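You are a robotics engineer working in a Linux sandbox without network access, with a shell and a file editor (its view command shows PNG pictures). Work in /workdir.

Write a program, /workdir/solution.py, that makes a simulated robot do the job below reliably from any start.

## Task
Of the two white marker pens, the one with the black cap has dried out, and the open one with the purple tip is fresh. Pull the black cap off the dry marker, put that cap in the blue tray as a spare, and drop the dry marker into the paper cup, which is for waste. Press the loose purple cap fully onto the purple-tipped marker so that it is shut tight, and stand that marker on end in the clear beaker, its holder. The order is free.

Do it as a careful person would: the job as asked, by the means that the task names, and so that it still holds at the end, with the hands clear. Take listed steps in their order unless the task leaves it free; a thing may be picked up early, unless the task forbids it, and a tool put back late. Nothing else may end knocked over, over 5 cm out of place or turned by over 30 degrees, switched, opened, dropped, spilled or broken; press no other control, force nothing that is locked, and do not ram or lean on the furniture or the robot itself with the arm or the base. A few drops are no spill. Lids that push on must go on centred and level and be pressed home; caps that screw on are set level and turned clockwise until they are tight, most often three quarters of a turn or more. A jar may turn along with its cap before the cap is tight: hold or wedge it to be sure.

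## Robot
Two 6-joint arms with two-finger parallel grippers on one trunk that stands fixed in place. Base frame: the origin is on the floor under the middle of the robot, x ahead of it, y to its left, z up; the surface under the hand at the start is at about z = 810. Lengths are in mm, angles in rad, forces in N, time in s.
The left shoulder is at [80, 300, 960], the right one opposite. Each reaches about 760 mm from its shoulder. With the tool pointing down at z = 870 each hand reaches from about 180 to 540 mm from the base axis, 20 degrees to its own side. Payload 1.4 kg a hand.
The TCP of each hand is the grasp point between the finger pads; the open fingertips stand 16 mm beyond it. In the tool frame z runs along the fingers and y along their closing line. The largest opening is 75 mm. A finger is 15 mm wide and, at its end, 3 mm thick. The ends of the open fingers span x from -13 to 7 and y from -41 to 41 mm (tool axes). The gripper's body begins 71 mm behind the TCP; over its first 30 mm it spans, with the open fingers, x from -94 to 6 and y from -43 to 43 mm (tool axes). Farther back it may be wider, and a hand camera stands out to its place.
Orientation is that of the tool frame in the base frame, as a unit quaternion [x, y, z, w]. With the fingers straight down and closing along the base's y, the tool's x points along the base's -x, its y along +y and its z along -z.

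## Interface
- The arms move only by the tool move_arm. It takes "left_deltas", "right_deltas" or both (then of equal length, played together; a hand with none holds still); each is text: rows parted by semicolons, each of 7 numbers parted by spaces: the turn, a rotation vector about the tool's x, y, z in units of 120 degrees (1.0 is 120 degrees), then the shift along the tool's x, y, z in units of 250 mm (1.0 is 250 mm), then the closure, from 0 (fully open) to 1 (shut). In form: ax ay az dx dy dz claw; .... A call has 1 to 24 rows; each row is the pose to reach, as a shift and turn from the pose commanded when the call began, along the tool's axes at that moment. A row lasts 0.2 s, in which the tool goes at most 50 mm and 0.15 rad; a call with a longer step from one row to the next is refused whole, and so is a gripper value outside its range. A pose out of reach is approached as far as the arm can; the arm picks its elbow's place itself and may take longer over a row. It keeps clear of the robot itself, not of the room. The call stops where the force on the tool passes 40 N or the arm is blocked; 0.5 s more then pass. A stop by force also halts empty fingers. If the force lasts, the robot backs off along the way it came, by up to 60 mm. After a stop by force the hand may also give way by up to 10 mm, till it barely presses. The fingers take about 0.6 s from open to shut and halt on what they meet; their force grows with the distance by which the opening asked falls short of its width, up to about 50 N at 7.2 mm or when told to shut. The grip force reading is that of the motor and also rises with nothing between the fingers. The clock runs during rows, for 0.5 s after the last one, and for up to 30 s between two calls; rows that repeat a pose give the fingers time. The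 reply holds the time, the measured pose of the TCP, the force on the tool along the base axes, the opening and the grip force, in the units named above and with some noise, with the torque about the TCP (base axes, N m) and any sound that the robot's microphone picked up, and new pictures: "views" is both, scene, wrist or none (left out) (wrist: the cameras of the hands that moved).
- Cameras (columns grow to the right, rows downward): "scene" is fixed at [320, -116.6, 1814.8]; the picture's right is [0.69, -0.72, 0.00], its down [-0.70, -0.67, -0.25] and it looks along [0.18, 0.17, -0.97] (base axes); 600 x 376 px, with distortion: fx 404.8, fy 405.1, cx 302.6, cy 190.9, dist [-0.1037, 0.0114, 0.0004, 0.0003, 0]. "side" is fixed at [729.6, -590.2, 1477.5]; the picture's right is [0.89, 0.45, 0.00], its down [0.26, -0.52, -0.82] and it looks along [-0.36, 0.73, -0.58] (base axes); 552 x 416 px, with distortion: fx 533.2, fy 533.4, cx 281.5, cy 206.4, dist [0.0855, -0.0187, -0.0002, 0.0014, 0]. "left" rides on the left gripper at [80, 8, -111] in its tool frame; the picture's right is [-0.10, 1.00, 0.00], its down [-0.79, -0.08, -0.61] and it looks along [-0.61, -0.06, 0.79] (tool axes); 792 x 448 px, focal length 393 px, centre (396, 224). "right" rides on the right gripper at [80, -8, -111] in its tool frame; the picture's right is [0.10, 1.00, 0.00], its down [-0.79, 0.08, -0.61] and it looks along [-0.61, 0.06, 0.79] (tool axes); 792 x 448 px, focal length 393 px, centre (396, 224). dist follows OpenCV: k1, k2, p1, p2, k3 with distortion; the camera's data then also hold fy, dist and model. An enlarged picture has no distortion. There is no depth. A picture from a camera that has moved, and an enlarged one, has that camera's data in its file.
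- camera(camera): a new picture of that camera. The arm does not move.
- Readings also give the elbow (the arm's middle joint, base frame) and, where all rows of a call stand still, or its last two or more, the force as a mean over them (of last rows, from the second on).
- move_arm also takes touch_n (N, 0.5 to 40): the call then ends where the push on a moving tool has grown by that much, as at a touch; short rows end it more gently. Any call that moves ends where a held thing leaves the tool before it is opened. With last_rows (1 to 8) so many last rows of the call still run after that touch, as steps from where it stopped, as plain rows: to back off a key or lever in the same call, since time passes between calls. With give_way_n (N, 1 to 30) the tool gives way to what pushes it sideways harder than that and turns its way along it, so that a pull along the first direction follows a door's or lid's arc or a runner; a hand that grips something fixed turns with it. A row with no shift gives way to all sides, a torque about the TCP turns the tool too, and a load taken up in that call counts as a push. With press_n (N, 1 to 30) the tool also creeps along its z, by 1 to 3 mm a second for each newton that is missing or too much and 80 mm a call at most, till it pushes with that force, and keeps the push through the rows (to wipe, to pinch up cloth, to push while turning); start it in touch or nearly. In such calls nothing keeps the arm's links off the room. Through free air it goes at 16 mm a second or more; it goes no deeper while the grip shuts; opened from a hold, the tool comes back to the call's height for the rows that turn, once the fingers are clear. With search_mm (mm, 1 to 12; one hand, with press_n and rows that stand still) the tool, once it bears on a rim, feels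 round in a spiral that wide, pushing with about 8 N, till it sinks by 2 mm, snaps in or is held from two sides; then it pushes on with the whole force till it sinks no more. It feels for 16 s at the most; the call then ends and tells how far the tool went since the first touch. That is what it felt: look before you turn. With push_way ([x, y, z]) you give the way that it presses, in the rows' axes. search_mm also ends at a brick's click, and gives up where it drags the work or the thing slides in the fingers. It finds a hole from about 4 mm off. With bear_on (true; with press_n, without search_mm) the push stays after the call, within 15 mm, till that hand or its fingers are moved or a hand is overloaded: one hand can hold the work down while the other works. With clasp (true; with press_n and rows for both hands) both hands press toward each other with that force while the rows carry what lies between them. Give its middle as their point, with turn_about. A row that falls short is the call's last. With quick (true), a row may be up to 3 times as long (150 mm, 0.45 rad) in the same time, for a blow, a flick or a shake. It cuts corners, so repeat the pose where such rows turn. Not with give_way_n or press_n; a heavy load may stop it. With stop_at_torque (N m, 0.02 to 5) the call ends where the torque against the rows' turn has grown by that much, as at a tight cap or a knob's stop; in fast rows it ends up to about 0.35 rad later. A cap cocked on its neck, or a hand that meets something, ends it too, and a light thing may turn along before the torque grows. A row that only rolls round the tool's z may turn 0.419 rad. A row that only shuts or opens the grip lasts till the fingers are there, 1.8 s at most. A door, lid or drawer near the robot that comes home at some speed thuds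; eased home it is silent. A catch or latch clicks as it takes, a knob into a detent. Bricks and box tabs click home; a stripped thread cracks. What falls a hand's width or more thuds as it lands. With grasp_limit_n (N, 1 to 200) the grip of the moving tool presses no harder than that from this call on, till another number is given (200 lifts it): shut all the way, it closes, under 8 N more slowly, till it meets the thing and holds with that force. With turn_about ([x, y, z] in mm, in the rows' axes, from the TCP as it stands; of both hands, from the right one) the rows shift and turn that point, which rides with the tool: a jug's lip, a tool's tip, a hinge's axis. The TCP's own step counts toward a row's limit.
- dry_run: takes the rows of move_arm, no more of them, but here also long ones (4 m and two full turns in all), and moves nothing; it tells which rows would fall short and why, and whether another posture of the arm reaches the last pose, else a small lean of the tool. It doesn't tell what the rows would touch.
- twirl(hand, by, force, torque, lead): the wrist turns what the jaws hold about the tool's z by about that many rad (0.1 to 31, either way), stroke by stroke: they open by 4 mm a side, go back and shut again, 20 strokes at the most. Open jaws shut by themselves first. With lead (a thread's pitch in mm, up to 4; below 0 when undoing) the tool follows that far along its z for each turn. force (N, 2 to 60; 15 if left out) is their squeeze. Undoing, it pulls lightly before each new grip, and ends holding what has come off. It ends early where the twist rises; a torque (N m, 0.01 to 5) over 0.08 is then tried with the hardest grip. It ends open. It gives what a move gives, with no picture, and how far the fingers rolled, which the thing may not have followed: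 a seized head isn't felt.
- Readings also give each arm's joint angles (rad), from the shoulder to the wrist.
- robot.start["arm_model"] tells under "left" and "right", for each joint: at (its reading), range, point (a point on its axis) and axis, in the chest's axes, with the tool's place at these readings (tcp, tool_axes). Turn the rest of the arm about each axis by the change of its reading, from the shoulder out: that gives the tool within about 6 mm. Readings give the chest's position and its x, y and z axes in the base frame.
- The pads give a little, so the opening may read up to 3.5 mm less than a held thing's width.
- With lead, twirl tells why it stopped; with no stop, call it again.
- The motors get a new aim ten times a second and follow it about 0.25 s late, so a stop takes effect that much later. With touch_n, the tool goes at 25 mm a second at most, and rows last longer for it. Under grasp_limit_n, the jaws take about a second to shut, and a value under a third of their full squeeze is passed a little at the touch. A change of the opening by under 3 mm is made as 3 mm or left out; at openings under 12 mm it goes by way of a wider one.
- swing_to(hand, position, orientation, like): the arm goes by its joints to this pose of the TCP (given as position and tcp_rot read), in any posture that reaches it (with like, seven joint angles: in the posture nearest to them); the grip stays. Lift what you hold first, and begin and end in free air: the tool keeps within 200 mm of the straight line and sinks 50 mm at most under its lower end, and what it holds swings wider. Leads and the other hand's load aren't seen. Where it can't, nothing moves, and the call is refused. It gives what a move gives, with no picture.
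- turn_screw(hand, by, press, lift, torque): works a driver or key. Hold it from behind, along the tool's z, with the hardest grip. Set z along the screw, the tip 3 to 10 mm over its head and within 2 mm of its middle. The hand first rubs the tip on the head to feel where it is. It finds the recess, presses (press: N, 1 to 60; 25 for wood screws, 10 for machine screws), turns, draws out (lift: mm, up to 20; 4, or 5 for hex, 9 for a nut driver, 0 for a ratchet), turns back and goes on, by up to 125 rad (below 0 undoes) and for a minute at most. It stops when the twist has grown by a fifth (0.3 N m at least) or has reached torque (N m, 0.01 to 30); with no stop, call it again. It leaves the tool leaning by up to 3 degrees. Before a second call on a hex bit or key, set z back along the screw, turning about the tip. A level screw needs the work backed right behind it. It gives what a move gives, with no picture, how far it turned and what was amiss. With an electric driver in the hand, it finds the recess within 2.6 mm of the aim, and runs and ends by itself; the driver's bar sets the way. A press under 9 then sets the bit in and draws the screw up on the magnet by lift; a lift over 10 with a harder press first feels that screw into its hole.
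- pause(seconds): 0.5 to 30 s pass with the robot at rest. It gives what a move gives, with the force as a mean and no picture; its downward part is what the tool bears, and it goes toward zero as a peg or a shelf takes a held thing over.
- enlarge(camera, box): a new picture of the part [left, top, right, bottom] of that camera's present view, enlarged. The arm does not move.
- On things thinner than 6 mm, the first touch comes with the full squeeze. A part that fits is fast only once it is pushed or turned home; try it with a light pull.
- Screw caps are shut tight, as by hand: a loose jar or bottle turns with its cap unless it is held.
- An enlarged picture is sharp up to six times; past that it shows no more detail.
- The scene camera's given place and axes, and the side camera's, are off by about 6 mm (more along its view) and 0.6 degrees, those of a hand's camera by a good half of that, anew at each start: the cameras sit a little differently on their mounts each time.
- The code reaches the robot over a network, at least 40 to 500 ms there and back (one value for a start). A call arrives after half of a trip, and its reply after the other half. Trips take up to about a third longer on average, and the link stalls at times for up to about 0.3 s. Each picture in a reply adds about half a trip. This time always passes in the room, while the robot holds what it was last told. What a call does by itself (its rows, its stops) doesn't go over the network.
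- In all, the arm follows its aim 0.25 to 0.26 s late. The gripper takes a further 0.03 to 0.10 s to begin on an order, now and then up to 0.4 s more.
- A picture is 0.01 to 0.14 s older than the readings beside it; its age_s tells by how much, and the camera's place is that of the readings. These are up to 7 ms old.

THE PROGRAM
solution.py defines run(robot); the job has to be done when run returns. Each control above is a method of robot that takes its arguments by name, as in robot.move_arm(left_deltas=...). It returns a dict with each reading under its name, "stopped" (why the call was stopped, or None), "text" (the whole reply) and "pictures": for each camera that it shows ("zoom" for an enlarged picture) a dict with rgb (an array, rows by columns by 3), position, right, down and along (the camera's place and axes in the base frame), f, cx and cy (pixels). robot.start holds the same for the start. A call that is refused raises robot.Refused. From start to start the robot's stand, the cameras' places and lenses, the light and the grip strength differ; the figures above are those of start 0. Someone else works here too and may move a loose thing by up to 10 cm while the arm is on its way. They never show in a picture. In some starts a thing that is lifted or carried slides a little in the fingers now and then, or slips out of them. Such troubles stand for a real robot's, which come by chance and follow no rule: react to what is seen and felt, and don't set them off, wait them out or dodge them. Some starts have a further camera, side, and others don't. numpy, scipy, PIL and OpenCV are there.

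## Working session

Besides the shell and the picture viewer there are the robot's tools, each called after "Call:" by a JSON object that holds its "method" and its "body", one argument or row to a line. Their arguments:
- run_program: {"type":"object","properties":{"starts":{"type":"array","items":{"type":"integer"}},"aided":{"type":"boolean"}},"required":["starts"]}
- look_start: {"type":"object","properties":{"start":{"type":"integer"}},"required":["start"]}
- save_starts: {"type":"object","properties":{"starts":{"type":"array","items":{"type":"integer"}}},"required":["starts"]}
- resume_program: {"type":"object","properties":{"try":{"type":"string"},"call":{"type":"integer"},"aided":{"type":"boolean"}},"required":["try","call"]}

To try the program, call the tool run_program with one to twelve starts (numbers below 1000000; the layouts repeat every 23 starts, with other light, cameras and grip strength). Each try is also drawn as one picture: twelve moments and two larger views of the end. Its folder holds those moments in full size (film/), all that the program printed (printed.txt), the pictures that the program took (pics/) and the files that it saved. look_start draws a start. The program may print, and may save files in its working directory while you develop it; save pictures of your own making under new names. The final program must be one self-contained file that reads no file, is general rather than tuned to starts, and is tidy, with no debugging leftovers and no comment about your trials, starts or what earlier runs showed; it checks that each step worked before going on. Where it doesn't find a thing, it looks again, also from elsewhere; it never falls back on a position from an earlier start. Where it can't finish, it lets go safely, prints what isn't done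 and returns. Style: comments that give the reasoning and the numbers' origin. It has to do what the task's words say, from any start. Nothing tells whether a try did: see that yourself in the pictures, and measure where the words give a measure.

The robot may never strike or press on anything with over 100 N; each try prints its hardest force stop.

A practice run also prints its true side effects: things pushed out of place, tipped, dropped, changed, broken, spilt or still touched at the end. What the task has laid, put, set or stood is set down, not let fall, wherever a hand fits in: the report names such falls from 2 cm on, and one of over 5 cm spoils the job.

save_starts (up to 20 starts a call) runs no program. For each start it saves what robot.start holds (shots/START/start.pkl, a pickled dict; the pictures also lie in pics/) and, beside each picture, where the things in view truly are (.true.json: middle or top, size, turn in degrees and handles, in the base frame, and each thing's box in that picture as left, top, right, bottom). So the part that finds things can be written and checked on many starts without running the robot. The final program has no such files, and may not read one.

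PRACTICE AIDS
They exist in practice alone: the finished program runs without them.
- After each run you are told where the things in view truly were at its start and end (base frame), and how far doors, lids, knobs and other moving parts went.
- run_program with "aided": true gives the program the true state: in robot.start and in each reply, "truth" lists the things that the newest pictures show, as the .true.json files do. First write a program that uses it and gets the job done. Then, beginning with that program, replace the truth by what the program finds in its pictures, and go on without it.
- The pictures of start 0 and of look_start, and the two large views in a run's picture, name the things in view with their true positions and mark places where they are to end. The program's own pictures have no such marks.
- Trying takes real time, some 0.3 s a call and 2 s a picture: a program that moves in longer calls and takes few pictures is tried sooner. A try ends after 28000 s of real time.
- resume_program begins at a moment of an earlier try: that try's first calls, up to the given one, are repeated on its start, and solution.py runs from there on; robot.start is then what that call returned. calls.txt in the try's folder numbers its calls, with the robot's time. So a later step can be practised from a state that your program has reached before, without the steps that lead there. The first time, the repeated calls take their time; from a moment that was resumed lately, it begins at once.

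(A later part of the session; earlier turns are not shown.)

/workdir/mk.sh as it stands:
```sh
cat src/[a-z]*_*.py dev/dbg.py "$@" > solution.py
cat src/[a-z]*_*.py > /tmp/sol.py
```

```bash
cd /workdir && cat src/g_plan.py src/h_couple.py
```

```text
# ---------------------------------------------------------------- choosing poses

HOVER = 50.0                      # height over a grasp from which the hand camera sees the thing well
FINGERTIP = np.array([0.0, 0.0, 16.0])


class Grasp(namedtuple('Grasp', 'arm turn lean spot opening')):
    """A way to take a thing off the desk.

    turn gives the camera's side: its heading for a standing cap, otherwise its angle from the
    thing's axis. spot is the place along the axis that the fingertips go to.
    """

    def pose(self, item):
        target = item.rod.at(self.spot)
        if item.standing:
            R = leaning(heading(self.turn), self.lean)
            return pose(R, target - R @ FINGERTIP)
        R = leaning(rot(self.turn * UP) @ item.rod.axis, self.lean)
        lowest = (self.arm.finger_points(self.opening) @ R[2]).min()
        return pose(R, np.r_[(target - R @ FINGERTIP)[:2], DESK + 1 - lowest])

    def held(self, item):
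        """The thing in the tool frame once the fingers have centred it."""
        return item.placed(item.rod.moved(inverse(self.pose(item))))

    def room(self, world, item, ignore=()):
        T, skip = self.pose(item), [item.name, *ignore]
        centres, radii = self.arm.balls(T, self.opening)
        tips = np.linalg.norm(centres - T[:3, 3], axis=1) < 45
        # Neighbours are located relative to the thing itself, so the fingertips may pass them closely.
        return min(world.clearance((centres[tips], radii[tips]), skip, desk=False) + 8,
                   world.clearance((centres[~tips], radii[~tips]), skip),
                   world.clearance(self.arm.balls(shifted(T, HOVER * UP), self.opening), skip))


def fit_to_meet(held):
    """Whether a thing is held so that the two hands can work on it together."""
    along, _, outward = held.rod.axis
    if not held.barrel:                           # the hand's camera has to watch the neck go into the mouth
        return along < -0.2 and outward < 0.2
    # The end that the other hand comes to must not slope back towards this one's body.
    return held.by_cap and outward < 0.4 if held.capped else outward > -0.2


def plan_grasps(body, item, arms, spots, suits=lambda held: True, ignore=(), least=9):
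    """The feasible grasps, best first: much room round the hand and in the joints, and a moderate lean.

    A marker is taken at one of the spots along its axis, a cap by its middle.
    """
    leans = np.radians([-30, -20, -10, 0, 10, 20, 30, 38, 45])
    if item.standing:
        styles = list(itertools.product(np.arange(0, 2 * np.pi, deg(15)), np.radians([20, 30, 40]), [CAP / 2], (42, 32)))
    else:
        styles = list(itertools.product((0, np.pi), leans, spots if item.barrel else [CAP / 2], (42, 32)))
        if not item.barrel:                       # a cap that has rolled up against something can be taken by its ends
            styles += itertools.product((-np.pi / 2, np.pi / 2), [deg(-40), *leans], [CAP / 2], [62])
    found = []
    for arm, style in itertools.product(arms, styles):
        grasp = Grasp(arm, *style)
        T, held = grasp.pose(item), grasp.held(item)
        slack = min(arm.chain.margin(T), arm.chain.margin(shifted(T, HOVER * UP)))
        if slack < 0.1 or not suits(held):
            continue
        room = grasp.room(body.world, item, ignore)
        if room > least:
            awkward = abs(grasp.lean - deg(30) * item.standing) + (held.width == CAP) + 0.3 * body.misses[grasp[:4]]
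            found.append((min(room, 30) / 20 + min(slack, 0.35) / 0.35 + (grasp.opening - held.width) / 40 - awkward, grasp))
    return [grasp for _, grasp in sorted(found, key=lambda f: -f[0])]


def far_end(held):
    """A held marker as a Rod whose point is the end that lies farther from the hand, its axis pointing there."""
    start, stop = held.span
    if np.linalg.norm(held.rod.at(stop)) > np.linalg.norm(held.rod.at(start)):
        return Rod(held.rod.at(stop), held.rod.axis)
    return held.rod.reversed(start)


def plan_insertion(body, arm, held, name, near=None):
    """Hand poses that lower a marker end first into the cup or the beaker, or None if there are none.

    The wrist cannot point down from high up, so the marker comes in at a slant and is raised
    upright on the way. With near, only paths that begin about there are wanted.
    """
    vessel, foot = body.world.things[name], far_end(held)
    floor = DESK + FLOORS[name]
    towards = flat(arm.chain.foot - vessel.centre)
    # In the beaker the marker has to stand and be set down; the cup is only for waste.
    slants, fall = ((0, 6), 12) if name == 'beaker' else ((0, 8, 15), 40)
    heights = np.linspace(vessel.centre[2] + 25, floor + 8, 12)
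    best, best_score = None, -np.inf
    for swing, roll, first, last in itertools.product((0, -0.6, 0.6), np.arange(12) * np.pi / 6, (0, 15, 30, 45, 60), slants):
        side = rot(swing * UP) @ towards
        path = []
        for k, height in enumerate(heights):
            slant = deg(last + (first - last) * (1 - k / (len(heights) - 1)) ** 1.5)
            down = -UP * math.cos(slant) - side * math.sin(slant)
            aside = min(max(vessel.centre[2] - height, 0) * math.tan(slant) / 2, 10)
            goal = Rod(np.r_[vessel.centre[:2], height] - aside * side, down)
            path.append(hand_for(foot, goal, rot(roll * down) @ np.cross(UP, side)))
            if arm.chain.margin(path[-1]) < 0.08 or (k == 0 and near is not None and apart(path[0], near)[1] > 0.45):
                break
        else:
            slack = min(map(arm.chain.margin, path))
            score = min(slack, 0.25) / 0.25 - first / 100 - last / 10
            if score + 1.5 < best_score:
                continue
            rooms = [min(body.world.clearance(arm.balls(T, held.width + PLAY), hollow=name),
                         body.world.clearance(held.placed(held.rod.moved(T)).balls(), hollow=name, desk=False)) for T in path]
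            count = next((k for k, room in enumerate(rooms) if room < 9), len(path))
            if count and heights[count - 1] - floor - 8 <= fall:
                score += min(*rooms[:count], 22) / 15 - (heights[count - 1] - heights[-1]) / 15
                if score > best_score:
                    best, best_score = path[:count], score
    return best


def plan_laying(body, arm, held, places, floor, hollow=None):
    """Hand poses that lay a held thing down at one of the places: one for each heading of the hand, the best first."""
    best = {}
    for turn, lean in itertools.product(np.arange(12) * np.pi / 6, np.radians([-38, -25, -12, 0, 12, 22, 30, 40])):
        R = leaning(heading(turn), lean)
        item = held.placed(held.rod.moved(pose(R, np.zeros(3))))
        sunk = min(item.lowest(), (arm.finger_points(held.width + PLAY) @ R[2]).min())
        # How far its middle drops once it is let go; a cap may also be stood on its mouth.
        stands = not item.barrel and item.rod.axis[2] > 0.985
        drop = item.centre[2] - sunk - (CAP / 2 if stands else RADIUS)
        if drop > 16:
            continue
        for rank, place in enumerate(places):
            T = pose(R, np.r_[(place - item.centre)[:2], floor - sunk])
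            slack = min(arm.chain.margin(T), arm.chain.margin(shifted(T, 95 * UP if hollow else HOVER * UP)))
            if slack > 0.08:
                centres, radii = arm.balls(T, held.width + PLAY)
                far = np.linalg.norm(centres - T[:3, 3], axis=1) > 60
                room = min(body.world.clearance(joined((centres, radii), item.shifted(T[:3, 3]).balls()), hollow=hollow, desk=False),
                           body.world.clearance((centres[far], radii[far]), hollow=hollow) + 10)
                score = min(room, 40) / 20 + min(slack, 0.25) / 0.25 - drop / 8 - rank / 10
                if room > 18 and (turn not in best or score > best[turn][0]):
                    best[turn] = score, T
    return [T for _, T in sorted(best.values(), key=lambda pair: -pair[0])]


# ---------------------------------------------------------------- a marker in one hand, its cap in the other

FORCE = 30.0                      # push fits take up to about 25 N; a call stops at 40 N
FLEX = 0.7                        # mm per N by which the two arms together give way without their readings showing it


def plan_meeting(body, pen_arm, pen, cap_arm, cap, middle, sense):
    """Poses, by arm, that hold marker and cap on one line, to push (sense 1) or to pull (-1); None if there are none.

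    Wanted are room in the joints even under load, room for the hands to spring back, a free sight
    from above, and a camera on the cap's hand that sees the joint from a second direction.
    """
    above = body.overhead['position']
    lying = [thing.balls()[0] for thing in body.world.things.values() if isinstance(thing, Item)]
    found = []

    def options(arm, held, line, outward, watch):
        e1, e2, _ = frame(line.axis, UP).T
        for roll in np.arange(18) * np.pi / 9 + body.random.uniform(0, np.pi / 9):
            T = hand_for(held.rod, line, math.cos(roll) * e1 + math.sin(roll) * e2)
            q = arm.chain.joints(T)
            if arm.chain.slack(q) < 0.15:
                continue
            strained = arm.strained(q, line.point, -sense * FORCE * outward)
            away = arm.chain.joints(shifted(T, 55 * outward))
            slack = min(map(arm.chain.slack, (q, strained, away)))
            if slack > 0.08:
                balls = arm.balls(T, 2 * RADIUS)
                swept = [body.solid(arm, arm.chain.tool_at(k), held) for k in [q, away] + [strained] * (sense < 0)]
                room = body.world.clearance(joined(*swept))
                if room > 22:
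                    yield T, balls, min(slack, 0.3) / 0.3, min(room, 45) / 45, hidden_by(watch, above, balls, 10).mean()

    for _ in range(150):
        point = middle + body.random.uniform([-15, -80, 60], [80, 80, 190])
        axis = rot(body.random.uniform([-0.35, 0, -0.7], [0.35, 0, 0.7])) @ [0, -pen_arm.side, 0]
        line = Rod(point, axis)
        watch = line.at(np.array([-45, -30, -15, 0, 8]))
        if not in_picture(body.overhead, watch, 25).all():
            continue
        # Another marker in the background would add false edges.
        backdrop = any(hidden_by(centres, above, (watch, np.full(len(watch), 20.0)), 0).any() for centres in lying)
        pens = list(options(pen_arm, pen, line, -axis, watch))
        for one, other in itertools.product(pens, options(cap_arm, cap, line, axis, watch) if pens else []):
            # Low and far from the desk's front edge is best, in case something slips out.
            score = min(one[2], other[2]) + min(one[3], other[3]) - abs(axis[2]) / 2 + (point[0] - point[2]) / 200
            if sense > 0:
                sights = [np.cross(axis, eye - point) for eye in (above, cap_arm.eye(other[0])['position'])]
                score += 2 * min(math.sin(angle_between(*sights)), 0.9) - 4 * (one[4] + other[4]) - backdrop
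            found.append((score, one[:2], other[:2]))
    for _, (pen_pose, pen_balls), (cap_pose, cap_balls) in sorted(found, key=lambda f: -f[0])[:400]:
        if separation(pen_balls, cap_balls) > 20:
            return {pen_arm: pen_pose, cap_arm: cap_pose}
    return None


class Coupling:
    """Two hands that hold a marker and its cap on one line."""

    def __init__(self, body, pen_arm, cap_arm):
        self.body, self.pen, self.cap = body, pen_arm, cap_arm
        self.errors = {}                          # by camera: where it shows the cap, less where that is thought to be
        self.mark_rest()

    def mark_rest(self):
        """Note the poses, and the commands' lead over them, while the hands bear no load."""
        self.line, self.rest, self.closing = self.cap.carried().rod, self.cap.pose.copy(), self.pen.pose[:3, 1].copy()
        self.lead = {arm: arm.angles(arm.command) - arm.angles(arm.pose) for arm in (self.pen, self.cap)}

    def misfit(self):
        """The gap from shoulder to mouth, and how far the neck's end is off the cap's axis."""
        pen, cap = self.pen.carried().rod, self.cap.carried().rod
        aside = pen.at(NECK) - cap.point
        return (cap.point - pen.point) @ cap.axis, aside - (aside @ cap.axis) * cap.axis

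    def gap(self):
        return self.misfit()[0]

    def measure(self):
        """Find from two cameras how the marker lies relative to the cap.

        Each camera sees both from the same wrong place, so its own error drops out of the difference.
        """
        pen, cap = self.pen.carried().rod, self.cap.carried().rod
        colour, gap = self.cap.held.colour, self.gap()
        barrel, neck, nib = marker_shape(colour, False)
        front = [barrel._replace(start=-40, free=()), neck] + [nib] * bool(gap > NIB + 3)
        # If the cap was taken lying down, the marker only enters the hand camera's picture when it is near.
        in_sight = gap < NIB + 15 or in_picture(self.cap.eye(), pen.at(-8))
        prior = pen.at(NECK) - cap.point
        rows, shifts, normals, turns, leans = [], [], [], [], []
        for camera in (self.cap.name, 'scene') if in_sight else ('scene',):
            known, own = camera in self.errors, camera == self.cap.name
            error = self.errors.get(camera, np.zeros(3))
            centres, radii = self.pen.balls(self.pen.pose) if own else self.body.blockers()
            view = self.body.close_up(camera, (pen.at(-35) + cap.at(CAP)) / 2 + error, gap + (110 if known else 135))
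            doubt = Doubt(10 if known else 24, None, 4 if own else 1, 0.02, 0.11)
            # The pads hold the cap square to the closing line, which is the turn that the hand's camera would see.
            in_hand = Doubt(4 if known else 14, None, 3, 0.03, 0)
            seen_cap = fit_rod(view, cap_shape(colour), cap.shifted(error), in_hand if own else doubt, (centres + error, radii))
            error = seen_cap.rod.point - cap.point
            seen_pen = fit_rod(view, front, pen.shifted(error), doubt, (centres + error, radii))
            if min(seen_cap.quality, seen_pen.quality) < 0.35:
                self.errors = {}
                raise Setback(f'the {camera} camera does not show marker and cap clearly')
            self.errors[camera] = error
            sight = unit(seen_cap.rod.point - view.eye)
            normal = unit(np.cross(sight, cap.axis))
            for direction in (normal, 0.5 * np.cross(normal, sight)):       # ends are seen less exactly than sides
                rows.append(direction)
                shifts.append(direction @ (seen_pen.rod.at(NECK) - seen_cap.rod.point - prior))
            normals.append(normal)
            turns.append(normal @ (seen_pen.rod.axis - seen_cap.rod.axis - pen.axis + cap.axis))
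            leans.append(normal @ (seen_cap.rod.axis - cap.axis))
        offset = prior + np.linalg.lstsq(rows, shifts, rcond=None)[0]
        turn, lean = np.linalg.lstsq(normals, np.transpose([turns, leans]), rcond=0.2)[0].T
        in_hand = self.errors[self.cap.name] if in_sight else np.zeros(3)
        self.errors = {camera: error - in_hand for camera, error in self.errors.items()}
        cap, axis = Rod(cap.point + in_hand, unit(cap.axis + lean)), unit(pen.axis + lean + turn)
        self.cap.believe(cap)
        self.pen.believe(Rod(cap.point + offset - NECK * axis, axis))

    def pen_pose(self, gap, aside=0.0, tilt=0.0):
        """The pose of the marker's hand that leaves a gap, the neck's end off to one side and the axis tilted."""
        axis = unit(self.line.axis + tilt)
        return hand_for(self.pen.held.rod, Rod(self.line.at(NECK - gap) + aside - NECK * axis, axis), self.closing)

    def drive(self, gap, push, aside=0.0, tilt=0.0, sideways=0.0):
        """Aim at such a pose while the marker presses on the cap with push along the line, plus sideways.

        The joints are springs. Aiming them past their places by torque over stiffness makes equal
        and opposite forces without bending the hands out of line. Returns the gap as read.
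        """
        force = push * self.line.axis + sideways
        self.body.glide({arm: arm.chain.tool_at(arm.strained(arm.angles(T), self.line.point, sign * force) + self.lead[arm])
                         for arm, T, sign in ((self.pen, self.pen_pose(gap, aside, tilt), 1), (self.cap, self.rest, -1))},
                        step=12.0, rest=1)
        self.body.check_grips()
        return self.gap()

    def approach(self, gap, aside, tilt, tolerance=0.9):
        """Move the marker to such a pose while it touches nothing."""
        self.mark_rest()
        self.body.reach({self.pen: self.pen_pose(gap, aside, tilt)}, step=8.0, tolerance=tolerance)
        self.body.check_grips()

    def line_up(self, gap, aside, tilt):
        """Approach and measure in turn; tells whether the pose was reached, at least roughly."""
        for _ in range(3):
            self.approach(gap, aside, tilt)
            self.measure()
            miss = np.linalg.norm(self.misfit()[1] - aside)
            if miss < 2.0 or gap < NIB and miss > RADIUS - 2:         # the latter: the tip is beside the cap
                break
        return miss < 4.5

    def slide_in(self, leading, aside, tilt):
        """Dip the neck's leading edge into the mouth, slide it to the wall, straighten up and push lightly."""
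        self.approach(NECK + 2, aside, tilt)
        self.mark_rest()
        self.drive(NECK - 0.5, 0, aside, tilt)
        self.drive(NECK - 1.5, 2, aside, tilt)
        for slide in (1.5, 3.0):
            gap = self.drive(NECK - 3, 2.5, 0.0, tilt, slide * leading)
        for share in (0.6, 0.3, 0.0):
            gap = self.drive(max(gap - 1, 7), 3, 0.0, share * tilt, 3 * share * leading)
        return self.drive(max(gap - 1, 0), 4) < 5

    def enter(self, turn):
        """Try to get the neck into the cap, from one side; tells whether it went in.

        The fit is far closer than the arms can aim. So the neck comes in tilted by 8 degrees, which lets
        its leading edge dip into the mouth; slid sideways, that edge meets the wall where the two are centred.
        """
        e1, e2, _ = frame(self.line.axis, UP).T
        leading = math.cos(turn) * e1 + math.sin(turn) * e2
        aside, tilt = -1.8 * leading, -0.14 * leading
        tip_centred = (NECK - NIB) * tilt         # the felt tip has to pass the mouth first
        if self.line_up(NIB + 8, tip_centred, tilt):
            self.approach(NIB - 2, tip_centred, tilt, tolerance=3)
            if self.line_up(NECK + 5, aside, tilt) and self.slide_in(leading, aside, tilt):
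                return True
        self.withdraw(NIB + 8)
        self.measure()
        return False

    def withdraw(self, gap):
        """Draw the tip out of the cap in short steps, along the line."""
        for between_gap in np.linspace(max(self.gap(), NECK), gap, 3):
            self.drive(between_gap, 0)

    def part(self):
        """Get the two clear of each other, however far the neck is in; tells whether they are."""
        if self.gap() < NECK - 4:
            return self.pull()
        self.withdraw(max(self.gap(), NIB + 25))
        return True

    def press(self, most=FORCE + 4):
        """Press ever harder, till one step past the snap of the cap going home; returns the force reached."""
        self.body.heard, gap, reached = '', min(self.gap(), 3), 0
        with contextlib.suppress(Halted):         # friction adds to the force reading, which may then end the call
            for push in (8, 13, 18, 22, 25, 28, 31, 34):
                snapped = 'snap' in self.body.heard
                if push <= most:
                    gap, reached = self.drive(gap - 0.5 * FLEX * (push - reached), push), push
                if snapped:
                    break
            self.drive(gap + 0.5 * FLEX * reached, reached / 2)
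        self.drive(0, 0)
        return reached

    def holds(self):
        """Whether the two stay together under 3 N of pull: less than the weakest fit takes, but a loose cap slides off."""
        before = self.gap()
        for _ in range(2):
            gap = self.drive(self.gap(), -3)
        together = gap - before < 3 * FLEX + 7
        self.drive(before if together else gap, 0)
        return together

    def pull(self):
        """Pull ever harder until the two part, since the hands then spring back by as much as they were loaded."""
        start = gap = self.gap()
        with contextlib.suppress(Halted):
            for pull in np.arange(3, FORCE + 5, 2.0):
                gap = self.drive(min(gap, start + FLEX * pull), -pull)
                if gap - start > FLEX * pull + NECK:
                    break
        if self.gap() - start < FLEX * pull + NECK:
            self.drive(start + FLEX * pull / 2, -pull / 2)
            self.drive(start, 0)
            return False
        if self.gap() < NIB + 25:
            self.withdraw(NIB + 25)
        return True
```

```bash
cd /workdir && cat dev/dbg.py dev/truth.py dev/chaos.py tr.sh tr2.sh; sh mk.sh dev/truth.py && python -c "import solution"
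```

```text
import pickle
np.set_printoptions(precision=2, suppress=True, linewidth=170)
SHOTS = []
_fit, _keep, _LAST = fit_rod, Outline.keep, {}
def _keep2(self, mask): _keep(self, mask); _LAST['o'] = self
Outline.keep = _keep2
def fit_rod(view, shape, guess, doubt, blockers=None):
    _LAST['o'] = None
    fit = _fit(view, shape, guess, doubt, blockers); size = 320
    if getattr(fit_rod, 'loud', 0): log('      fit', fit.quality, fit.rod)
    if not hasattr(view, 'drawn'):
        view.drawn = cv2.resize(np.clip(view.rgb, 0, 255).astype(np.uint8), (size, size), interpolation=cv2.INTER_AREA); view.n = len(SHOTS); view.k = 0; SHOTS.append(1)
    im = view.drawn; k = size / view.rgb.shape[0]; c = [(0, 255, 0), (255, 0, 0), (0, 160, 255), (255, 200, 0)][view.k % 4]
    if _LAST['o'] is not None:
        for u in view.pixels(_LAST['o'].points(fit.rod)):
            cv2.circle(im, tuple((((u + .5) * k - .5) * 16).astype(int).tolist()), 8, c, -1, cv2.LINE_AA, 4)
    cv2.putText(im, '%.2f' % fit.quality, (2 + 45 * view.k, size - 6), 0, .5, c, 1); view.k += 1
    cv2.imwrite('fit%03d.png' % view.n, im[:, :, ::-1])
    return fit
def prepare(robot):
    pics = robot.start.setdefault('pictures', {})
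    for c in ('scene', 'left', 'right'):
        if c not in pics: pics[c] = robot.camera(camera=c)['pictures'][c]

import time, builtins
TRACE = open('trace.txt', 'w'); CALLS = [0]; T0 = time.time(); TRUTH = {}
def log(*a): builtins.print('[%d %.0fs]' % (CALLS[0], time.time() - T0), *a, file=TRACE, flush=True)
def print(*a): builtins.print('[%d]' % CALLS[0], *a); log('PRINT', *a)
_call = Body.call
def _call2(self, control, **kw):
    CALLS[0] += 1
    r = _call(self, control, **kw)
    for a in self.arms:
        if a.name + '_contact_force' in r: a.load = np.array(r[a.name + '_contact_force'])
    odd = [l for l in r['text'].split('\n') if not l.startswith(('left', 'right', 'clock', 'chest', 'stops so far')) and l.strip() and 'picture' not in l]
    if control == 'move_arm' and (odd or r['stopped']): log('  TEXT', r['stopped'], odd)
    if r.get('truth'): TRUTH['t'] = r['truth']
    return r
Body.call = _call2
def brief(x):
    if isinstance(x, Arm): return x.name
    if isinstance(x, Item): return '%s%s %s %s' % (x.name, '+' if x.capped and x.barrel else '', x.rod.point.round(1), x.rod.axis.round(2))
    if isinstance(x, Grasp): return 'grasp(%s turn %.0f lean %.0f s %.0f o %d)' % (x.arm.name, np.degrees(x.turn), np.degrees(x.lean), x.spot, x.opening)
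    if isinstance(x, Vessel): return str(x.centre.round(1))
    if isinstance(x, Tray): return '%s %s' % (x.centre.round(), x.half.round())
    if isinstance(x, np.ndarray): return ('T%s z%s x%s' % (x[:3, 3].round(1), x[:3, 2].round(2), x[:3, 0].round(2))) if x.shape == (4, 4) else str(x.round(2)) if x.size < 7 else '..'
    if isinstance(x, float): return '%.2f' % x
    if isinstance(x, (str, int, bool, type(None))): return str(x)
    if isinstance(x, dict): return ' '.join('%s:%s' % (brief(k), brief(v)) for k, v in x.items())
    if isinstance(x, list) and x: return '[%d: %s .. %s]' % (len(x), brief(x[0]), brief(x[-1]))
    return ''
DEPTH = [0]
def traced(owner, name, after=None):
    f = owner[name] if isinstance(owner, dict) else getattr(owner, name)
    def g(*a, **k):
        pad = '  ' * DEPTH[0]; head = name + ' ' + ' '.join(filter(None, map(brief, a)))
        if isinstance(a[0], Job): log(pad + head); head = '/' + name
        DEPTH[0] += 1
        try: r = f(*a, **k)
        except Setback as e: log(pad + head, '!!', e); raise
        finally: DEPTH[0] -= 1
        if head[0] != '/' or after: log(pad + head, '->', brief(r), after(*a) if after else '')
        return r
    if isinstance(owner, dict): owner[name] = g
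    else: setattr(owner, name, g)
for n in ('pick', 'deliver', 'put_aside', 'shut', 'uncap', 'take_barrel', 'stand_by', 'confirm', 'hand_over', 'untangle', 'bring_together', 'relocate', 'recover'): traced(Job, n)
traced(Job, 'locate_held', lambda j, a: brief(a.held) + ' fit#%d' % (len(SHOTS) - 1))
traced(Lookout, 'edges_within'); traced(Lookout, 'occupied')
Job.ROUNDS = 16
traced(Job, 'look', lambda j: brief(j.world.things) + ' fit#%d' % len(SHOTS))
for n in ('plan_grasps', 'plan_insertion', 'plan_laying', 'plan_meeting'): traced(globals(), n)
traced(Body, 'travel', lambda b, a, T, *_: 'off %.1f' % apart(a.pose, T)[0])
traced(Body, 'lower', lambda b, a, d: '%s lag %s F %s' % (a.pose[:3, 3], (a.pose - a.command)[:3, 3], a.load[:3]))
traced(Body, 'grip', lambda b, a, o: '%s %s' % (a.gap, a.pose[:3, 3]))
traced(Lookout, 'sight', lambda *a: 'fit#%d' % (len(SHOTS) - 1))
traced(Coupling, 'measure', lambda c: 'gap %.1f aside %s angle %.1f fit#%d' % (*c.misfit(), np.degrees(angle_between(c.pen.carried().rod.axis, c.cap.carried().rod.axis)), len(SHOTS) - 1))
traced(Coupling, 'drive', lambda c, *a: 'aside %s ang %.1f F %s %s' % (c.misfit()[1].round(1), np.degrees(angle_between(c.pen.carried().rod.axis, c.cap.carried().rod.axis)), c.pen.load[:3], c.cap.load[:3]))
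for n in ('enter', 'holds', 'pull'): traced(Coupling, n)
_rim = fit_rim
def fit_rim(pic, guess, radius):
    r = _rim(pic, guess, radius); log('      rim', radius, r[0], 'clarity %.2f warmth %.2f' % r[1:]); return r
_solve = Calibration.solve
def _solve2(self):
    _solve(self); m = np.linalg.norm(self.misses(self.unknowns), axis=1)
    log('   solve n=%d rms %.2f max %.1f' % (len(m), np.sqrt(np.mean(m ** 2)), m.max()), *[np.r_[np.degrees(a.chain.offsets), a.chain.shift].round(1) for a in self.body.arms], 'fit#%d' % len(SHOTS))
Calibration.solve = _solve2
traced(Job, 'calibrate')
_route = Body.route
def _route2(self, arm, goal):
    r = _route(self, arm, goal)
    if arm.held:
        c = np.array([arm.carried(T).centre for T in [arm.command] + r]); log('      route n %d from %s to %s xmin %.0f zmax %.0f' % (len(r), c[0].round(), c[-1].round(), c[:, 0].min(), c[:, 2].max()))
    return r
Body.route = _route2

def true_items(body):
    TRUTH['t'] = None
    body.call('camera', camera='scene')
    t = TRUTH['t'] or []
    t = t['things'] if isinstance(t, dict) else t
    return [(x['name'], np.array(x['centre'], float), x.get('yaw'), x.get('tilt')) for x in t if 'marker' in x['name']]
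def tell(body, tag):
    items = true_items(body)
    for arm in body.arms:
        if arm.held and items:
            it = arm.carried(); c = it.rod.at(-31.5 if it.barrel else CAP / 2)
            n, p, yaw, tilt = min([x for x in items if (x[0] == 'marker') == it.barrel] or items, key=lambda x: np.linalg.norm(x[1] - c))
            R = arm.pose[:3, :3]
            s = '   TRUE %s %s %s: off(tool) %s tilt believed %.0f true %s' % (tag, arm.name, it.name, ((p - c) @ R).round(1), np.degrees(math.acos(min(1, abs(it.rod.axis[2])))), tilt)
            if it.barrel and it.capped:
                q = min([x[1] for x in items if x[0] == 'marker cap'] or [p + 1], key=lambda q: np.linalg.norm(q - it.rod.at(CAP / 2)))
                s += ' cap off %s len %.1f axis true %s believed %s' % (((q - it.rod.at(CAP / 2)) @ R).round(1), np.linalg.norm(q - p), (unit(q - p) @ R).round(2), arm.held.rod.axis.round(2))
            log(s)
    if not any(a.held for a in body.arms) or tag == 'slip': log('   TRUE', tag, [(n[6:], p.round().tolist(), y, t) for n, p, y, t in items])
def after(name, before=False):
    f = getattr(Job, name)
    def g(self, *a, **k):
        if before: tell(self.body, 'before ' + name)
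        r = f(self, *a, **k); tell(self.body, name); return r
    setattr(Job, name, g)
after('pick'); after('locate_held', True); after('deliver'); after('shut'); after('uncap'); after('put_aside')

CH = {}
_play = Body.play
def _play2(self, paths):
    rng = CH.setdefault('rng', np.random.default_rng(int(self.cameras['scene']['rgb'].sum())))
    arm, path = next(iter(paths.items()))
    if len(paths) == 1 and arm.held and len(path) > 9 and CH.get('in_travel') and CH.get('n', 0) < 3 and CH.get(arm.held.name, 0) < 2 and rng.random() < 0.35:
        k = int(rng.integers(2, len(path) - 1)); CH['n'] = CH.get('n', 0) + 1; CH[arm.held.name] = CH.get(arm.held.name, 0) + 1
        _play(self, {arm: path[:k]})
        print('CHAOS drop', brief(arm.held.name), arm.held.capped, arm.carried().centre.round(), arm.carried().rod.axis.round(1))
        for opening in (45, 45, 0):
            arm.opening = opening; _play(self, {arm: [arm.command] * 3})
        log('   gap', arm.gap); tell(self, 'slip'); self.check_grips()
        return _play(self, {arm: path[k:]})
    return _play(self, paths)
Body.play = _play2
_travel = Body.travel
def _travel2(self, *a, **k):
    CH['in_travel'] = 1
    try: return _travel(self, *a, **k)
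    finally: CH['in_travel'] = 0
Body.travel = _travel2
Job.ROUNDS = 24
#!/bin/sh
# tr.sh run from to [width]
grep -v "rim \|look $\|None \['stops so far" runs/$1/trace.txt | awk -F'[][ ]' -v a=$2 -v b=$3 '$2>=a && $2<=b' | sed 's/ [0-9]*s\]/]/; s/-> None//; s/  */ /g' | cut -c1-${4:-170}
#!/bin/sh
# tr2.sh run from to [width]: decisions only
./tr.sh $1 $2 $3 420 | grep -v "drive\|route n\|plan_insertion\|travel.*off\|sight.*->\|lower\|grip\|stand_by [lr]\|locate_held\|recover\|plan_meeting\|TRUE pick\|/pick\|TEXT\|\] gap" | sed 's/cup:\[[^]]*\]/C/; s/beaker:\[[^]]*\]/B/; s/tray:\[[^]]*\] \[[^]]*\]/T/; s/\(black\|purple\) \(marker\|cap\)://g; s/\[1: \(left\|right\) .. \(left\|right\)\]/\1/; s/\([0-9][0-9]\)\.[0-9]*/\1/g' | awk '!/plan_grasps/ || /-> $/' | cut -c1-${4:-150}
```

Call:
{"method": "run_program", "body": {
  "starts": [11,13,14,15],
  "aided": true
}}

```text
start 11: the program ran to its end; ended at 452 s after 286 calls; force stops 0; side effects: none; picture: runs/029_start11/film.png
truly, at the start (base frame, mm): marker middle [420.0, 161.0, 819.0], turned 0.0 degrees; paper cup middle [570.0, 110.0, 866.0], turned 0.0 degrees; marker middle [450.0, -89.0, 819.0], turned 0.0 degrees; beaker middle [510.0, -170.0, 875.0], turned 0.0 degrees; experiment module middle [540.0, -390.0, 860.0], turned 0.0 degrees; first desk right drawer middle [492.0, -230.0, 691.0], slid to 0.0 (shut 0.0, open 320.0); marker cap middle [420.0, 108.0, 819.0], turned 0.0 degrees; parts tray middle [500.0, 430.0, 845.0], turned 90.0 degrees; marker cap middle [410.0, 70.0, 831.0], turned 0.0 degrees; first desk left drawer middle [492.0, 370.0, 691.0], slid to 0.0 (shut 0.0, open 320.0); first power console direct voltage knob middle [701.0, -280.0, 930.0], turned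 to 0.0 degrees (shut 0.0, open 240.0); first power console direct current switch middle [705.0, -180.0, 910.0], turned to -7.0 degrees (shut -7.0, open 7.0); first power console voltage knob middle [701.0, 330.0, 925.0], turned to -0.0 degrees (shut 0.0, open 228.0)
truly, at the end (base frame, mm): marker middle [581.0, 125.0, 872.0], turned -59.0 degrees; paper cup middle [570.0, 110.0, 866.0], turned 0.0 degrees; marker middle [513.0, -157.0, 873.0], turned 66.0 degrees; beaker middle [510.0, -170.0, 875.0], turned 0.0 degrees; parts tray middle [500.0, 430.0, 845.0], turned 90.0 degrees; marker cap middle [505.0, 429.0, 823.0], turned 180.0 degrees; experiment module middle [540.0, -390.0, 860.0], turned 0.0 degrees; first desk left drawer middle [492.0, 370.0, 691.0], slid to 0.0 (shut 0.0, open 320.0)
truly, parts that move: first desk right drawer slides from 0 (shut) to 320 (open) mm: 0 at the start, 0 to 0 on the way, 0 at the end; first desk left drawer slides from 0 (shut) to 320 (open) mm: 0 at the start, 0 to 0 on the way, 0 at the end; first power console direct voltage knob turns from 0 (shut) to 240 (open) degrees: 0 at the start, 0 to 0 on the way, 0 at the end; first power console direct current switch turns from -7 (shut) to 7 (open) degrees: -7 at the start, -7 to -7 on the way, -7 at the end; first power console voltage knob turns from 0 (shut) to 228 (open) degrees: -0 at the start, -0 to -0 on the way, -0 at the end; first power console start button slides from 0 (shut) to 3 (open) mm: -0 at the start, -0 to -0 on the way, -0 at the end; first reverse contactor plunger slides from 0 (shut) to 5 (open) mm: -0 at the start, -0 to -0 on the way, -0 at the end; first contactor module stop button slides from 0 (shut) to 3 (open) mm: -0 at the start,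 -0 to -0 on the way, -0 at the end
[286] The purple marker is in the beaker.
[286] The black cap is in the tray.
[286] The black marker is in the cup.

start 13: the program ran to its end; ended at 491 s after 297 calls; force stops 0; side effects: none; picture: runs/029_start13/film.png
truly, at the start (base frame, mm): marker middle [420.0, 111.0, 819.0], turned 0.0 degrees; paper cup middle [570.0, 60.0, 866.0], turned 0.0 degrees; marker middle [450.0, -139.0, 819.0], turned 0.0 degrees; beaker middle [510.0, -220.0, 875.0], turned 0.0 degrees; parts tray middle [500.0, 380.0, 845.0], turned 90.0 degrees; first desk right drawer middle [492.0, -280.0, 691.0], slid to 0.0 (shut 0.0, open 320.0); first desk left drawer middle [492.0, 320.0, 691.0], slid to 0.0 (shut 0.0, open 320.0); experiment module middle [540.0, -440.0, 860.0], turned 0.0 degrees; marker cap middle [420.0, 58.0, 819.0], turned 0.0 degrees; marker cap middle [410.0, 20.0, 831.0], turned 0.0 degrees; first power console voltage knob middle [701.0, 280.0, 925.0], turned to -0.0 degrees (shut 0.0, open 228.0); first power console direct voltage knob middle [701.0, -330.0, 930.0], turned to 0.0 degrees (shut 0.0, open 240.0); first power console direct current switch middle [705.0, -230.0, 910.0], turned to -7.0 degrees (shut -7.0, open 7.0); first power console start button middle [705.0, 472.0, 890.0], slid to -0.0 (shut 0.0, open 3.0)
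truly, at the end (base frame, mm): marker middle [586.0, 68.0, 872.0], turned -57.0 degrees; paper cup middle [570.0, 60.0, 866.0], turned 0.0 degrees; marker middle [508.0, -219.0, 873.0], turned -56.0 degrees; beaker middle [510.0, -220.0, 875.0], turned 0.0 degrees; parts tray middle [500.0, 380.0, 845.0], turned 90.0 degrees; marker cap middle [507.0, 385.0, 823.0], turned 90.0 degrees; experiment module middle [540.0, -440.0, 860.0], turned 0.0 degrees; fuse holder middle [409.0, -397.0, 680.0], turned -90.0 degrees; marker cap middle [508.0, -219.0, 926.0], turned -105.0 degrees
truly, parts that move: first desk right drawer slides from 0 (shut) to 320 (open) mm: 0 at the start, 0 to 0 on the way, 0 at the end; first desk left drawer slides from 0 (shut) to 320 (open) mm: 0 at the start, 0 to 0 on the way, 0 at the end; first power console voltage knob turns from 0 (shut) to 228 (open) degrees: -0 at the start, -0 to -0 on the way, -0 at the end; first power console direct voltage knob turns from 0 (shut) to 240 (open) degrees: 0 at the start, 0 to 0 on the way, 0 at the end; first power console direct current switch turns from -7 (shut) to 7 (open) degrees: -7 at the start, -7 to -7 on the way, -7 at the end; first power console start button slides from 0 (shut) to 3 (open) mm: -0 at the start, -0 to -0 on the way, -0 at the end; first reverse contactor plunger slides from 0 (shut) to 5 (open) mm: -0 at the start, -0 to -0 on the way, -0 at the end; first power console stop button slides from 0 (shut) to 3 (open) mm: -0 at the start, -0 to -0 on the way, -0 at the end
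[297] The purple marker is in the beaker.
[297] The black cap is in the tray.
[297] The black marker is in the cup.

start 14: the program ran to its end; ended at 520 s after 276 calls; force stops 0; side effects: none; picture: runs/029_start14/film.png
truly, at the start (base frame, mm): marker middle [370.0, 211.0, 819.0], turned 0.0 degrees; paper cup middle [520.0, 160.0, 866.0], turned 0.0 degrees; marker middle [400.0, -39.0, 819.0], turned 0.0 degrees; beaker middle [460.0, -120.0, 875.0], turned 0.0 degrees; marker cap middle [370.0, 158.0, 819.0], turned 0.0 degrees; marker cap middle [360.0, 120.0, 831.0], turned 0.0 degrees; experiment module middle [490.0, -340.0, 860.0], turned 0.0 degrees; parts tray middle [450.0, 480.0, 845.0], turned 90.0 degrees; first desk left drawer middle [442.0, 420.0, 691.0], slid to 0.0 (shut 0.0, open 320.0); first desk right drawer middle [442.0, -180.0, 691.0], slid to 0.0 (shut 0.0, open 320.0); first power console voltage knob middle [651.0, 380.0, 925.0], turned to -0.0 degrees (shut 0.0, open 228.0); first power console direct voltage knob middle [651.0, -230.0, 930.0], turned to 0.0 degrees (shut 0.0, open 240.0); first power console start button middle [655.0, 572.0, 890.0], slid to -0.0 (shut 0.0, open 3.0); first power console direct current switch middle [655.0, -130.0, 910.0], turned to -7.0 degrees (shut -7.0, open 7.0); first power console stop button middle [655.0, 630.0, 890.0], slid to -0.0 (shut 0.0, open 3.0)
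truly, at the end (base frame, mm): marker middle [520.0, 157.0, 867.0], turned -41.0 degrees; paper cup middle [521.0, 160.0, 866.0], turned 0.0 degrees; marker middle [451.0, -119.0, 873.0], turned -57.0 degrees; beaker middle [460.0, -120.0, 875.0], turned 0.0 degrees; parts tray middle [450.0, 480.0, 845.0], turned 90.0 degrees; marker cap middle [453.0, 478.0, 823.0], turned -180.0 degrees; experiment module middle [490.0, -340.0, 860.0], turned 0.0 degrees; first desk left drawer middle [442.0, 420.0, 691.0], slid to 0.0 (shut 0.0, open 320.0)
truly, parts that move: first desk left drawer slides from 0 (shut) to 320 (open) mm: 0 at the start, 0 to 0 on the way, 0 at the end; first desk right drawer slides from 0 (shut) to 320 (open) mm: 0 at the start, 0 to 0 on the way, 0 at the end; first power console voltage knob turns from 0 (shut) to 228 (open) degrees: -0 at the start, -0 to -0 on the way, -0 at the end; first power console direct voltage knob turns from 0 (shut) to 240 (open) degrees: 0 at the start, 0 to 0 on the way, 0 at the end; first power console start button slides from 0 (shut) to 3 (open) mm: -0 at the start, -0 to -0 on the way, -0 at the end; first power console direct current switch turns from -7 (shut) to 7 (open) degrees: -7 at the start, -7 to -7 on the way, -7 at the end; first power console stop button slides from 0 (shut) to 3 (open) mm: -0 at the start, -0 to -0 on the way, -0 at the end; first resistance box tens knob turns from 0 (shut) to 270 (open) degrees: 0 at the start, 0 to 0 on the way, 0 at the end
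[276] The purple marker is in the beaker.
[276] The black cap is in the tray.
[276] The black marker is in the cup.

start 15: the program ran to its end; ended at 482 s after 282 calls; force stops 0; side effects: none; picture: runs/029_start15/film.png
truly, at the start (base frame, mm): marker middle [420.0, 161.0, 819.0], turned 0.0 degrees; paper cup middle [570.0, 110.0, 866.0], turned 0.0 degrees; marker middle [450.0, -89.0, 819.0], turned 0.0 degrees; beaker middle [510.0, -170.0, 875.0], turned 0.0 degrees; experiment module middle [540.0, -390.0, 860.0], turned 0.0 degrees; first desk right drawer middle [492.0, -230.0, 691.0], slid to 0.0 (shut 0.0, open 320.0); marker cap middle [420.0, 108.0, 819.0], turned 0.0 degrees; parts tray middle [500.0, 430.0, 845.0], turned 90.0 degrees; marker cap middle [410.0, 70.0, 831.0], turned 0.0 degrees; first desk left drawer middle [492.0, 370.0, 691.0], slid to 0.0 (shut 0.0, open 320.0); first power console direct voltage knob middle [701.0, -280.0, 930.0], turned to 0.0 degrees (shut 0.0, open 240.0); first power console direct current switch middle [705.0, -180.0, 910.0], turned to -7.0 degrees (shut -7.0, open 7.0); first power console voltage knob middle [701.0, 330.0, 925.0], turned to -0.0 degrees (shut 0.0, open 228.0)
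truly, at the end (base frame, mm): marker middle [581.0, 122.0, 872.0], turned -31.0 degrees; paper cup middle [569.0, 110.0, 866.0], turned 0.0 degrees; marker middle [511.0, -169.0, 873.0], turned -28.0 degrees; beaker middle [510.0, -170.0, 875.0], turned 0.0 degrees; parts tray middle [500.0, 430.0, 845.0], turned 90.0 degrees; marker cap middle [500.0, 439.0, 823.0], turned -91.0 degrees; experiment module middle [540.0, -390.0, 860.0], turned 0.0 degrees; first desk left drawer middle [492.0, 370.0, 691.0], slid to 0.0 (shut 0.0, open 320.0)
truly, parts that move: first desk right drawer slides from 0 (shut) to 320 (open) mm: 0 at the start, 0 to 0 on the way, 0 at the end; first desk left drawer slides from 0 (shut) to 320 (open) mm: 0 at the start, 0 to 0 on the way, 0 at the end; first power console direct voltage knob turns from 0 (shut) to 240 (open) degrees: 0 at the start, 0 to 0 on the way, 0 at the end; first power console direct current switch turns from -7 (shut) to 7 (open) degrees: -7 at the start, -7 to -7 on the way, -7 at the end; first power console voltage knob turns from 0 (shut) to 228 (open) degrees: -0 at the start, -0 to -0 on the way, -0 at the end; first reverse contactor plunger slides from 0 (shut) to 5 (open) mm: -0 at the start, -0 to -0 on the way, -0 at the end; first contactor module stop button slides from 0 (shut) to 3 (open) mm: -0 at the start, -0 to -0 on the way, -0 at the end; first power console start button slides from 0 (shut) to 3 (open) mm: -0 at the start, -0 to -0 on the way, -0 at the end
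[282] The purple marker is in the beaker.
[282] The black cap is in the tray.
[282] The black marker is in the cup.
```

```bash
cd /workdir && for s in 11 13 14 15; do echo == $s; grep "TRUE\|enter\|holds\|pull\|heard" runs/029_start$s/trace.txt | sed 's/  */ /g' | cut -c1-210; done
```

```text
== 11
[68 265s] TRUE pick right purple cap: off(tool) [ 7.8 2.7 -3.2] tilt believed 0 true 0
[88 315s] TRUE pick left purple marker: off(tool) [ 7.2 -1.1 -1.6] tilt believed 90 true 91
[88 315s] TRUE pick right purple cap: off(tool) [ 3.7 4.9 -5.2] tilt believed 0 true 0
[121 399s] enter 0.00 -> True 
[124 408s] TEXT None ['heard: snap']
[130 427s] holds -> 
[139 454s] TRUE shut right purple marker: off(tool) [ 3. -2.9 -2.5] tilt believed 79 true 79 cap off [ 2.3 -3.7 -1.8] len 52.8 axis true [-0.49 -0.02 -0.87] believed [-0.47 -0. -0.88]
[148 497s] TRUE before locate_held right purple marker: off(tool) [ 1. 9.1 -5.1] tilt believed 15 true 14 cap off [ 0.5 9.2 -4.5] len 52.7 axis true [-0.49 -0. -0.87] believed [-0.47 -0. -0.88]
[150 498s] TRUE locate_held right purple marker: off(tool) [-3.4 9.8 -3.6] tilt believed 13 true 14 cap off [ 2.8 9.4 -7.3] len 52.7 axis true [-0.49 -0. -0.87] believed [-0.6 0.01 -0.8 ]
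[164 530s] TRUE deliver [('', [420.0, 161.0, 819.0], 0.0, 90), ('', [510.0, -156.0, 873.0], 66.0, 2), (' cap', [509.0, -155.0, 926.0], 11.0, 2), (' cap', [420.0, 108.0, 819.0], 0.0, 90)]
[192 578s] TRUE pick left black marker: off(tool) [-0.2 0.2 2. ] tilt believed 90 true 90 cap off [-0.2 -0.3 1.6] len 53.0 axis true [-1. -0.01 -0.01] believed [-1. 0. 0.]
[212 647s] TEXT None ['heard: pop']
[212 647s] pull -> True 
[213 648s] TRUE uncap left black cap: off(tool) [1.1 1.7 0.6] tilt believed 81 true 98
[213 648s] TRUE uncap right black marker: off(tool) [ 1.2 -2.5 -1.9] tilt believed 72 true 107
[227 679s] TRUE deliver right black marker: off(tool) [ 1.5 -2.6 -2.1] tilt believed 72 true 107
[238 711s] TRUE before locate_held right black marker: off(tool) [ 2.2 8. -0.9] tilt believed 0 true 180
[240 712s] TRUE locate_held right black marker: off(tool) [ 2.2 8. -0.9] tilt believed 0 true 180
[256 744s] TRUE deliver [('', [581.0, 125.0, 872.0], -59.0, 165), ('', [513.0, -157.0, 873.0], 66.0, 0), (' cap', [512.0, -157.0, 926.0], 11.0, 0), (' cap', [505.0, 429.0, 823.0], 180.0, 90)]
== 13
[66 266s] TRUE pick right purple cap: off(tool) [ 3.4 2. -0.2] tilt believed 0 true 0
[87 320s] TRUE pick left purple marker: off(tool) [ 3.8 -2. -1.9] tilt believed 90 true 91
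[87 320s] TRUE pick right purple cap: off(tool) [-1.1 1.4 -1.9] tilt believed 0 true 2
[131 437s] enter 0.00 -> True 
[133 444s] TEXT None ['heard: snap']
[139 462s] holds -> 
[147 489s] TRUE shut right purple marker: off(tool) [-0.5 -5.2 -2.5] tilt believed 83 true 84 cap off [-1.1 -4.7 -1.9] len 52.7 axis true [-0.47 0.01 -0.88] believed [-0.46 -0. -0.89]
[156 526s] TRUE before locate_held right purple marker: off(tool) [ 5.2 -3.1 -4. ] tilt believed 15 true 14 cap off [ 2.9 -2.9 -3.3] len 53.5 axis true [-0.5 0. -0.87] believed [-0.46 -0. -0.89]
[158 529s] TRUE locate_held right purple marker: off(tool) [ 5.2 -3.1 -4. ] tilt believed 15 true 14 cap off [ 2.9 -2.9 -3.3] len 53.5 axis true [-0.5 0. -0.87] believed [-0.46 -0. -0.89]
[172 570s] TRUE deliver [('', [420.0, 111.0, 819.0], 0.0, 90), ('', [508.0, -219.0, 873.0], -56.0, 0), (' cap', [508.0, -219.0, 926.0], -105.0, 0), (' cap', [420.0, 58.0, 819.0], 0.0, 90)]
[200 617s] TRUE pick left black marker: off(tool) [ 1.5 -2.8 -1.5] tilt believed 90 true 90 cap off [ 1.7 -2.1 -0.6] len 53.0 axis true [-0.98 0.01 0.19] believed [-0.98 0. 0.17]
[224 706s] TEXT None ['heard: pop']
[224 706s] pull -> True 
[225 707s] TRUE uncap left black cap: off(tool) [ 1.8 1.4 -2.7] tilt believed 87 true 87
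[225 707s] TRUE uncap right black marker: off(tool) [-0.3 -1.5 3.4] tilt believed 85 true 96
[241 748s] TRUE deliver right black marker: off(tool) [-0.4 -1.3 3.4] tilt believed 85 true 96
[251 779s] TRUE before locate_held right black marker: off(tool) [2.6 2.4 2.9] tilt believed 0 true 179
[253 781s] TRUE locate_held right black marker: off(tool) [2.6 2.4 2.9] tilt believed 0 true 179
[267 810s] TRUE deliver [('', [586.0, 68.0, 872.0], -57.0, 165), ('', [508.0, -219.0, 873.0], -56.0, 0), (' cap', [508.0, -219.0, 926.0], -105.0, 0), (' cap', [507.0, 385.0, 823.0], 90.0, 90)]
== 14
[75 302s] TRUE pick right purple cap: off(tool) [ 8.5 0.7 -2.7] tilt believed 0 true 0
[93 358s] TRUE pick left purple marker: off(tool) [ 5.4 -0.2 -1.6] tilt believed 90 true 90
[93 358s] TRUE pick right purple cap: off(tool) [ 5. 2.7 -6.2] tilt believed 0 true 1
[126 449s] enter 0.00 -> True 
[128 455s] TEXT None ['heard: snap']
[134 474s] holds -> 
[142 500s] TRUE shut right purple marker: off(tool) [ 5.7 -3. -11.1] tilt believed 75 true 75 cap off [ 5.4 -2.8 -10.8] len 52.9 axis true [-0.5 0. -0.87] believed [-0.49 -0. -0.87]
[150 542s] TRUE before locate_held right purple marker: off(tool) [ 6. -0.1 -12.2] tilt believed 15 true 15 cap off [ 5.9 -0.5 -11.9] len 52.7 axis true [-0.5 -0.01 -0.87] believed [-0.49 -0. -0.87]
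[152 545s] TRUE locate_held right purple marker: off(tool) [ 6. -0.1 -12.2] tilt believed 15 true 15 cap off [ 5.9 -0.5 -11.9] len 52.7 axis true [-0.5 -0.01 -0.87] believed [-0.49 -0. -0.87]
[168 589s] TRUE deliver [('', [370.0, 211.0, 819.0], 0.0, 90), ('', [451.0, -119.0, 873.0], -57.0, 0), (' cap', [451.0, -119.0, 926.0], -69.0, 0), (' cap', [370.0, 158.0, 819.0], 0.0, 90)]
[192 637s] TRUE pick left black marker: off(tool) [-0.1 1.2 1.7] tilt believed 90 true 89 cap off [-0.1 -0. 1.6] len 53.0 axis true [-1. -0.02 -0. ] believed [-1. 0. 0.]
[211 709s] TEXT None ['heard: pop']
[211 709s] pull -> True 
[212 710s] TRUE uncap left black cap: off(tool) [-0.5 0.8 0.2] tilt believed 87 true 87
[212 710s] TRUE uncap right black marker: off(tool) [-0.6 -1.7 2.7] tilt believed 82 true 98
[224 742s] TRUE deliver right black marker: off(tool) [ 0.5 -1.1 2.3] tilt believed 82 true 98
[233 774s] TRUE before locate_held right black marker: off(tool) [3.2 0.2 5.7] tilt believed 0 true 179
[235 776s] TRUE locate_held right black marker: off(tool) [13.1 -0.8 10.3] tilt believed 9 true 179
[248 807s] TRUE deliver [('', [520.0, 157.0, 867.0], -41.0, 150), ('', [451.0, -119.0, 873.0], -57.0, 0), (' cap', [451.0, -119.0, 926.0], -69.0, 0), (' cap', [453.0, 478.0, 823.0], -180.0, 90)]
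== 15
[64 270s] TRUE pick right purple cap: off(tool) [ 2.5 -0.9 -2.4] tilt believed 0 true 0
[87 333s] TRUE pick left purple marker: off(tool) [ 8.8 1.2 -0.4] tilt believed 90 true 90
[87 333s] TRUE pick right purple cap: off(tool) [ 0.4 2.2 -4.3] tilt believed 0 true 0
[127 447s] enter 0.00 -> True 
[129 454s] TEXT None ['heard: snap']
[135 476s] holds -> 
[143 506s] TRUE shut right purple marker: off(tool) [ 0.5 -3.2 -8.2] tilt believed 80 true 80 cap off [ 0.7 -3.2 -7.9] len 52.7 axis true [-0.49 -0. -0.87] believed [-0.49 -0. -0.87]
[150 541s] TRUE before locate_held right purple marker: off(tool) [ 4.7 2.1 -11.5] tilt believed 15 true 15 cap off [ 4.5 2.1 -11.2] len 52.8 axis true [-0.5 -0. -0.87] believed [-0.49 -0. -0.87]
[152 544s] TRUE locate_held right purple marker: off(tool) [1.2 2.8 0.1] tilt believed 15 true 15 cap off [1. 2.8 0.4] len 52.8 axis true [-0.5 -0. -0.87] believed [-0.49 -0. -0.87]
[166 577s] TRUE deliver [('', [420.0, 161.0, 819.0], 0.0, 90), ('', [511.0, -169.0, 873.0], -28.0, 0), (' cap', [511.0, -169.0, 926.0], -71.0, 0), (' cap', [420.0, 108.0, 819.0], 0.0, 90)]
[193 628s] TRUE pick left black marker: off(tool) [2.1 1.4 2.2] tilt believed 90 true 90 cap off [2.1 0.9 2. ] len 53.0 axis true [-1. -0.01 -0. ] believed [-1. 0. 0.]
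[214 714s] TEXT None ['heard: pop']
[214 714s] pull -> True 
[215 715s] TRUE uncap left black cap: off(tool) [ 1.9 1.7 -0.3] tilt believed 89 true 88
[215 715s] TRUE uncap right black marker: off(tool) [ 0.4 -0.3 0.8] tilt believed 88 true 93
[229 763s] TRUE deliver right black marker: off(tool) [ 1.1 -1. 0.3] tilt believed 88 true 92
[239 798s] TRUE before locate_held right black marker: off(tool) [0.3 2.7 4. ] tilt believed 0 true 179
[241 800s] TRUE locate_held right black marker: off(tool) [0.3 2.7 4. ] tilt believed 0 true 179
[254 835s] TRUE deliver [('', [581.0, 122.0, 872.0], -31.0, 164), ('', [511.0, -169.0, 873.0], -28.0, 0), (' cap', [511.0, -169.0, 926.0], -71.0, 0), (' cap', [500.0, 439.0, 823.0], -91.0, 90)]
```

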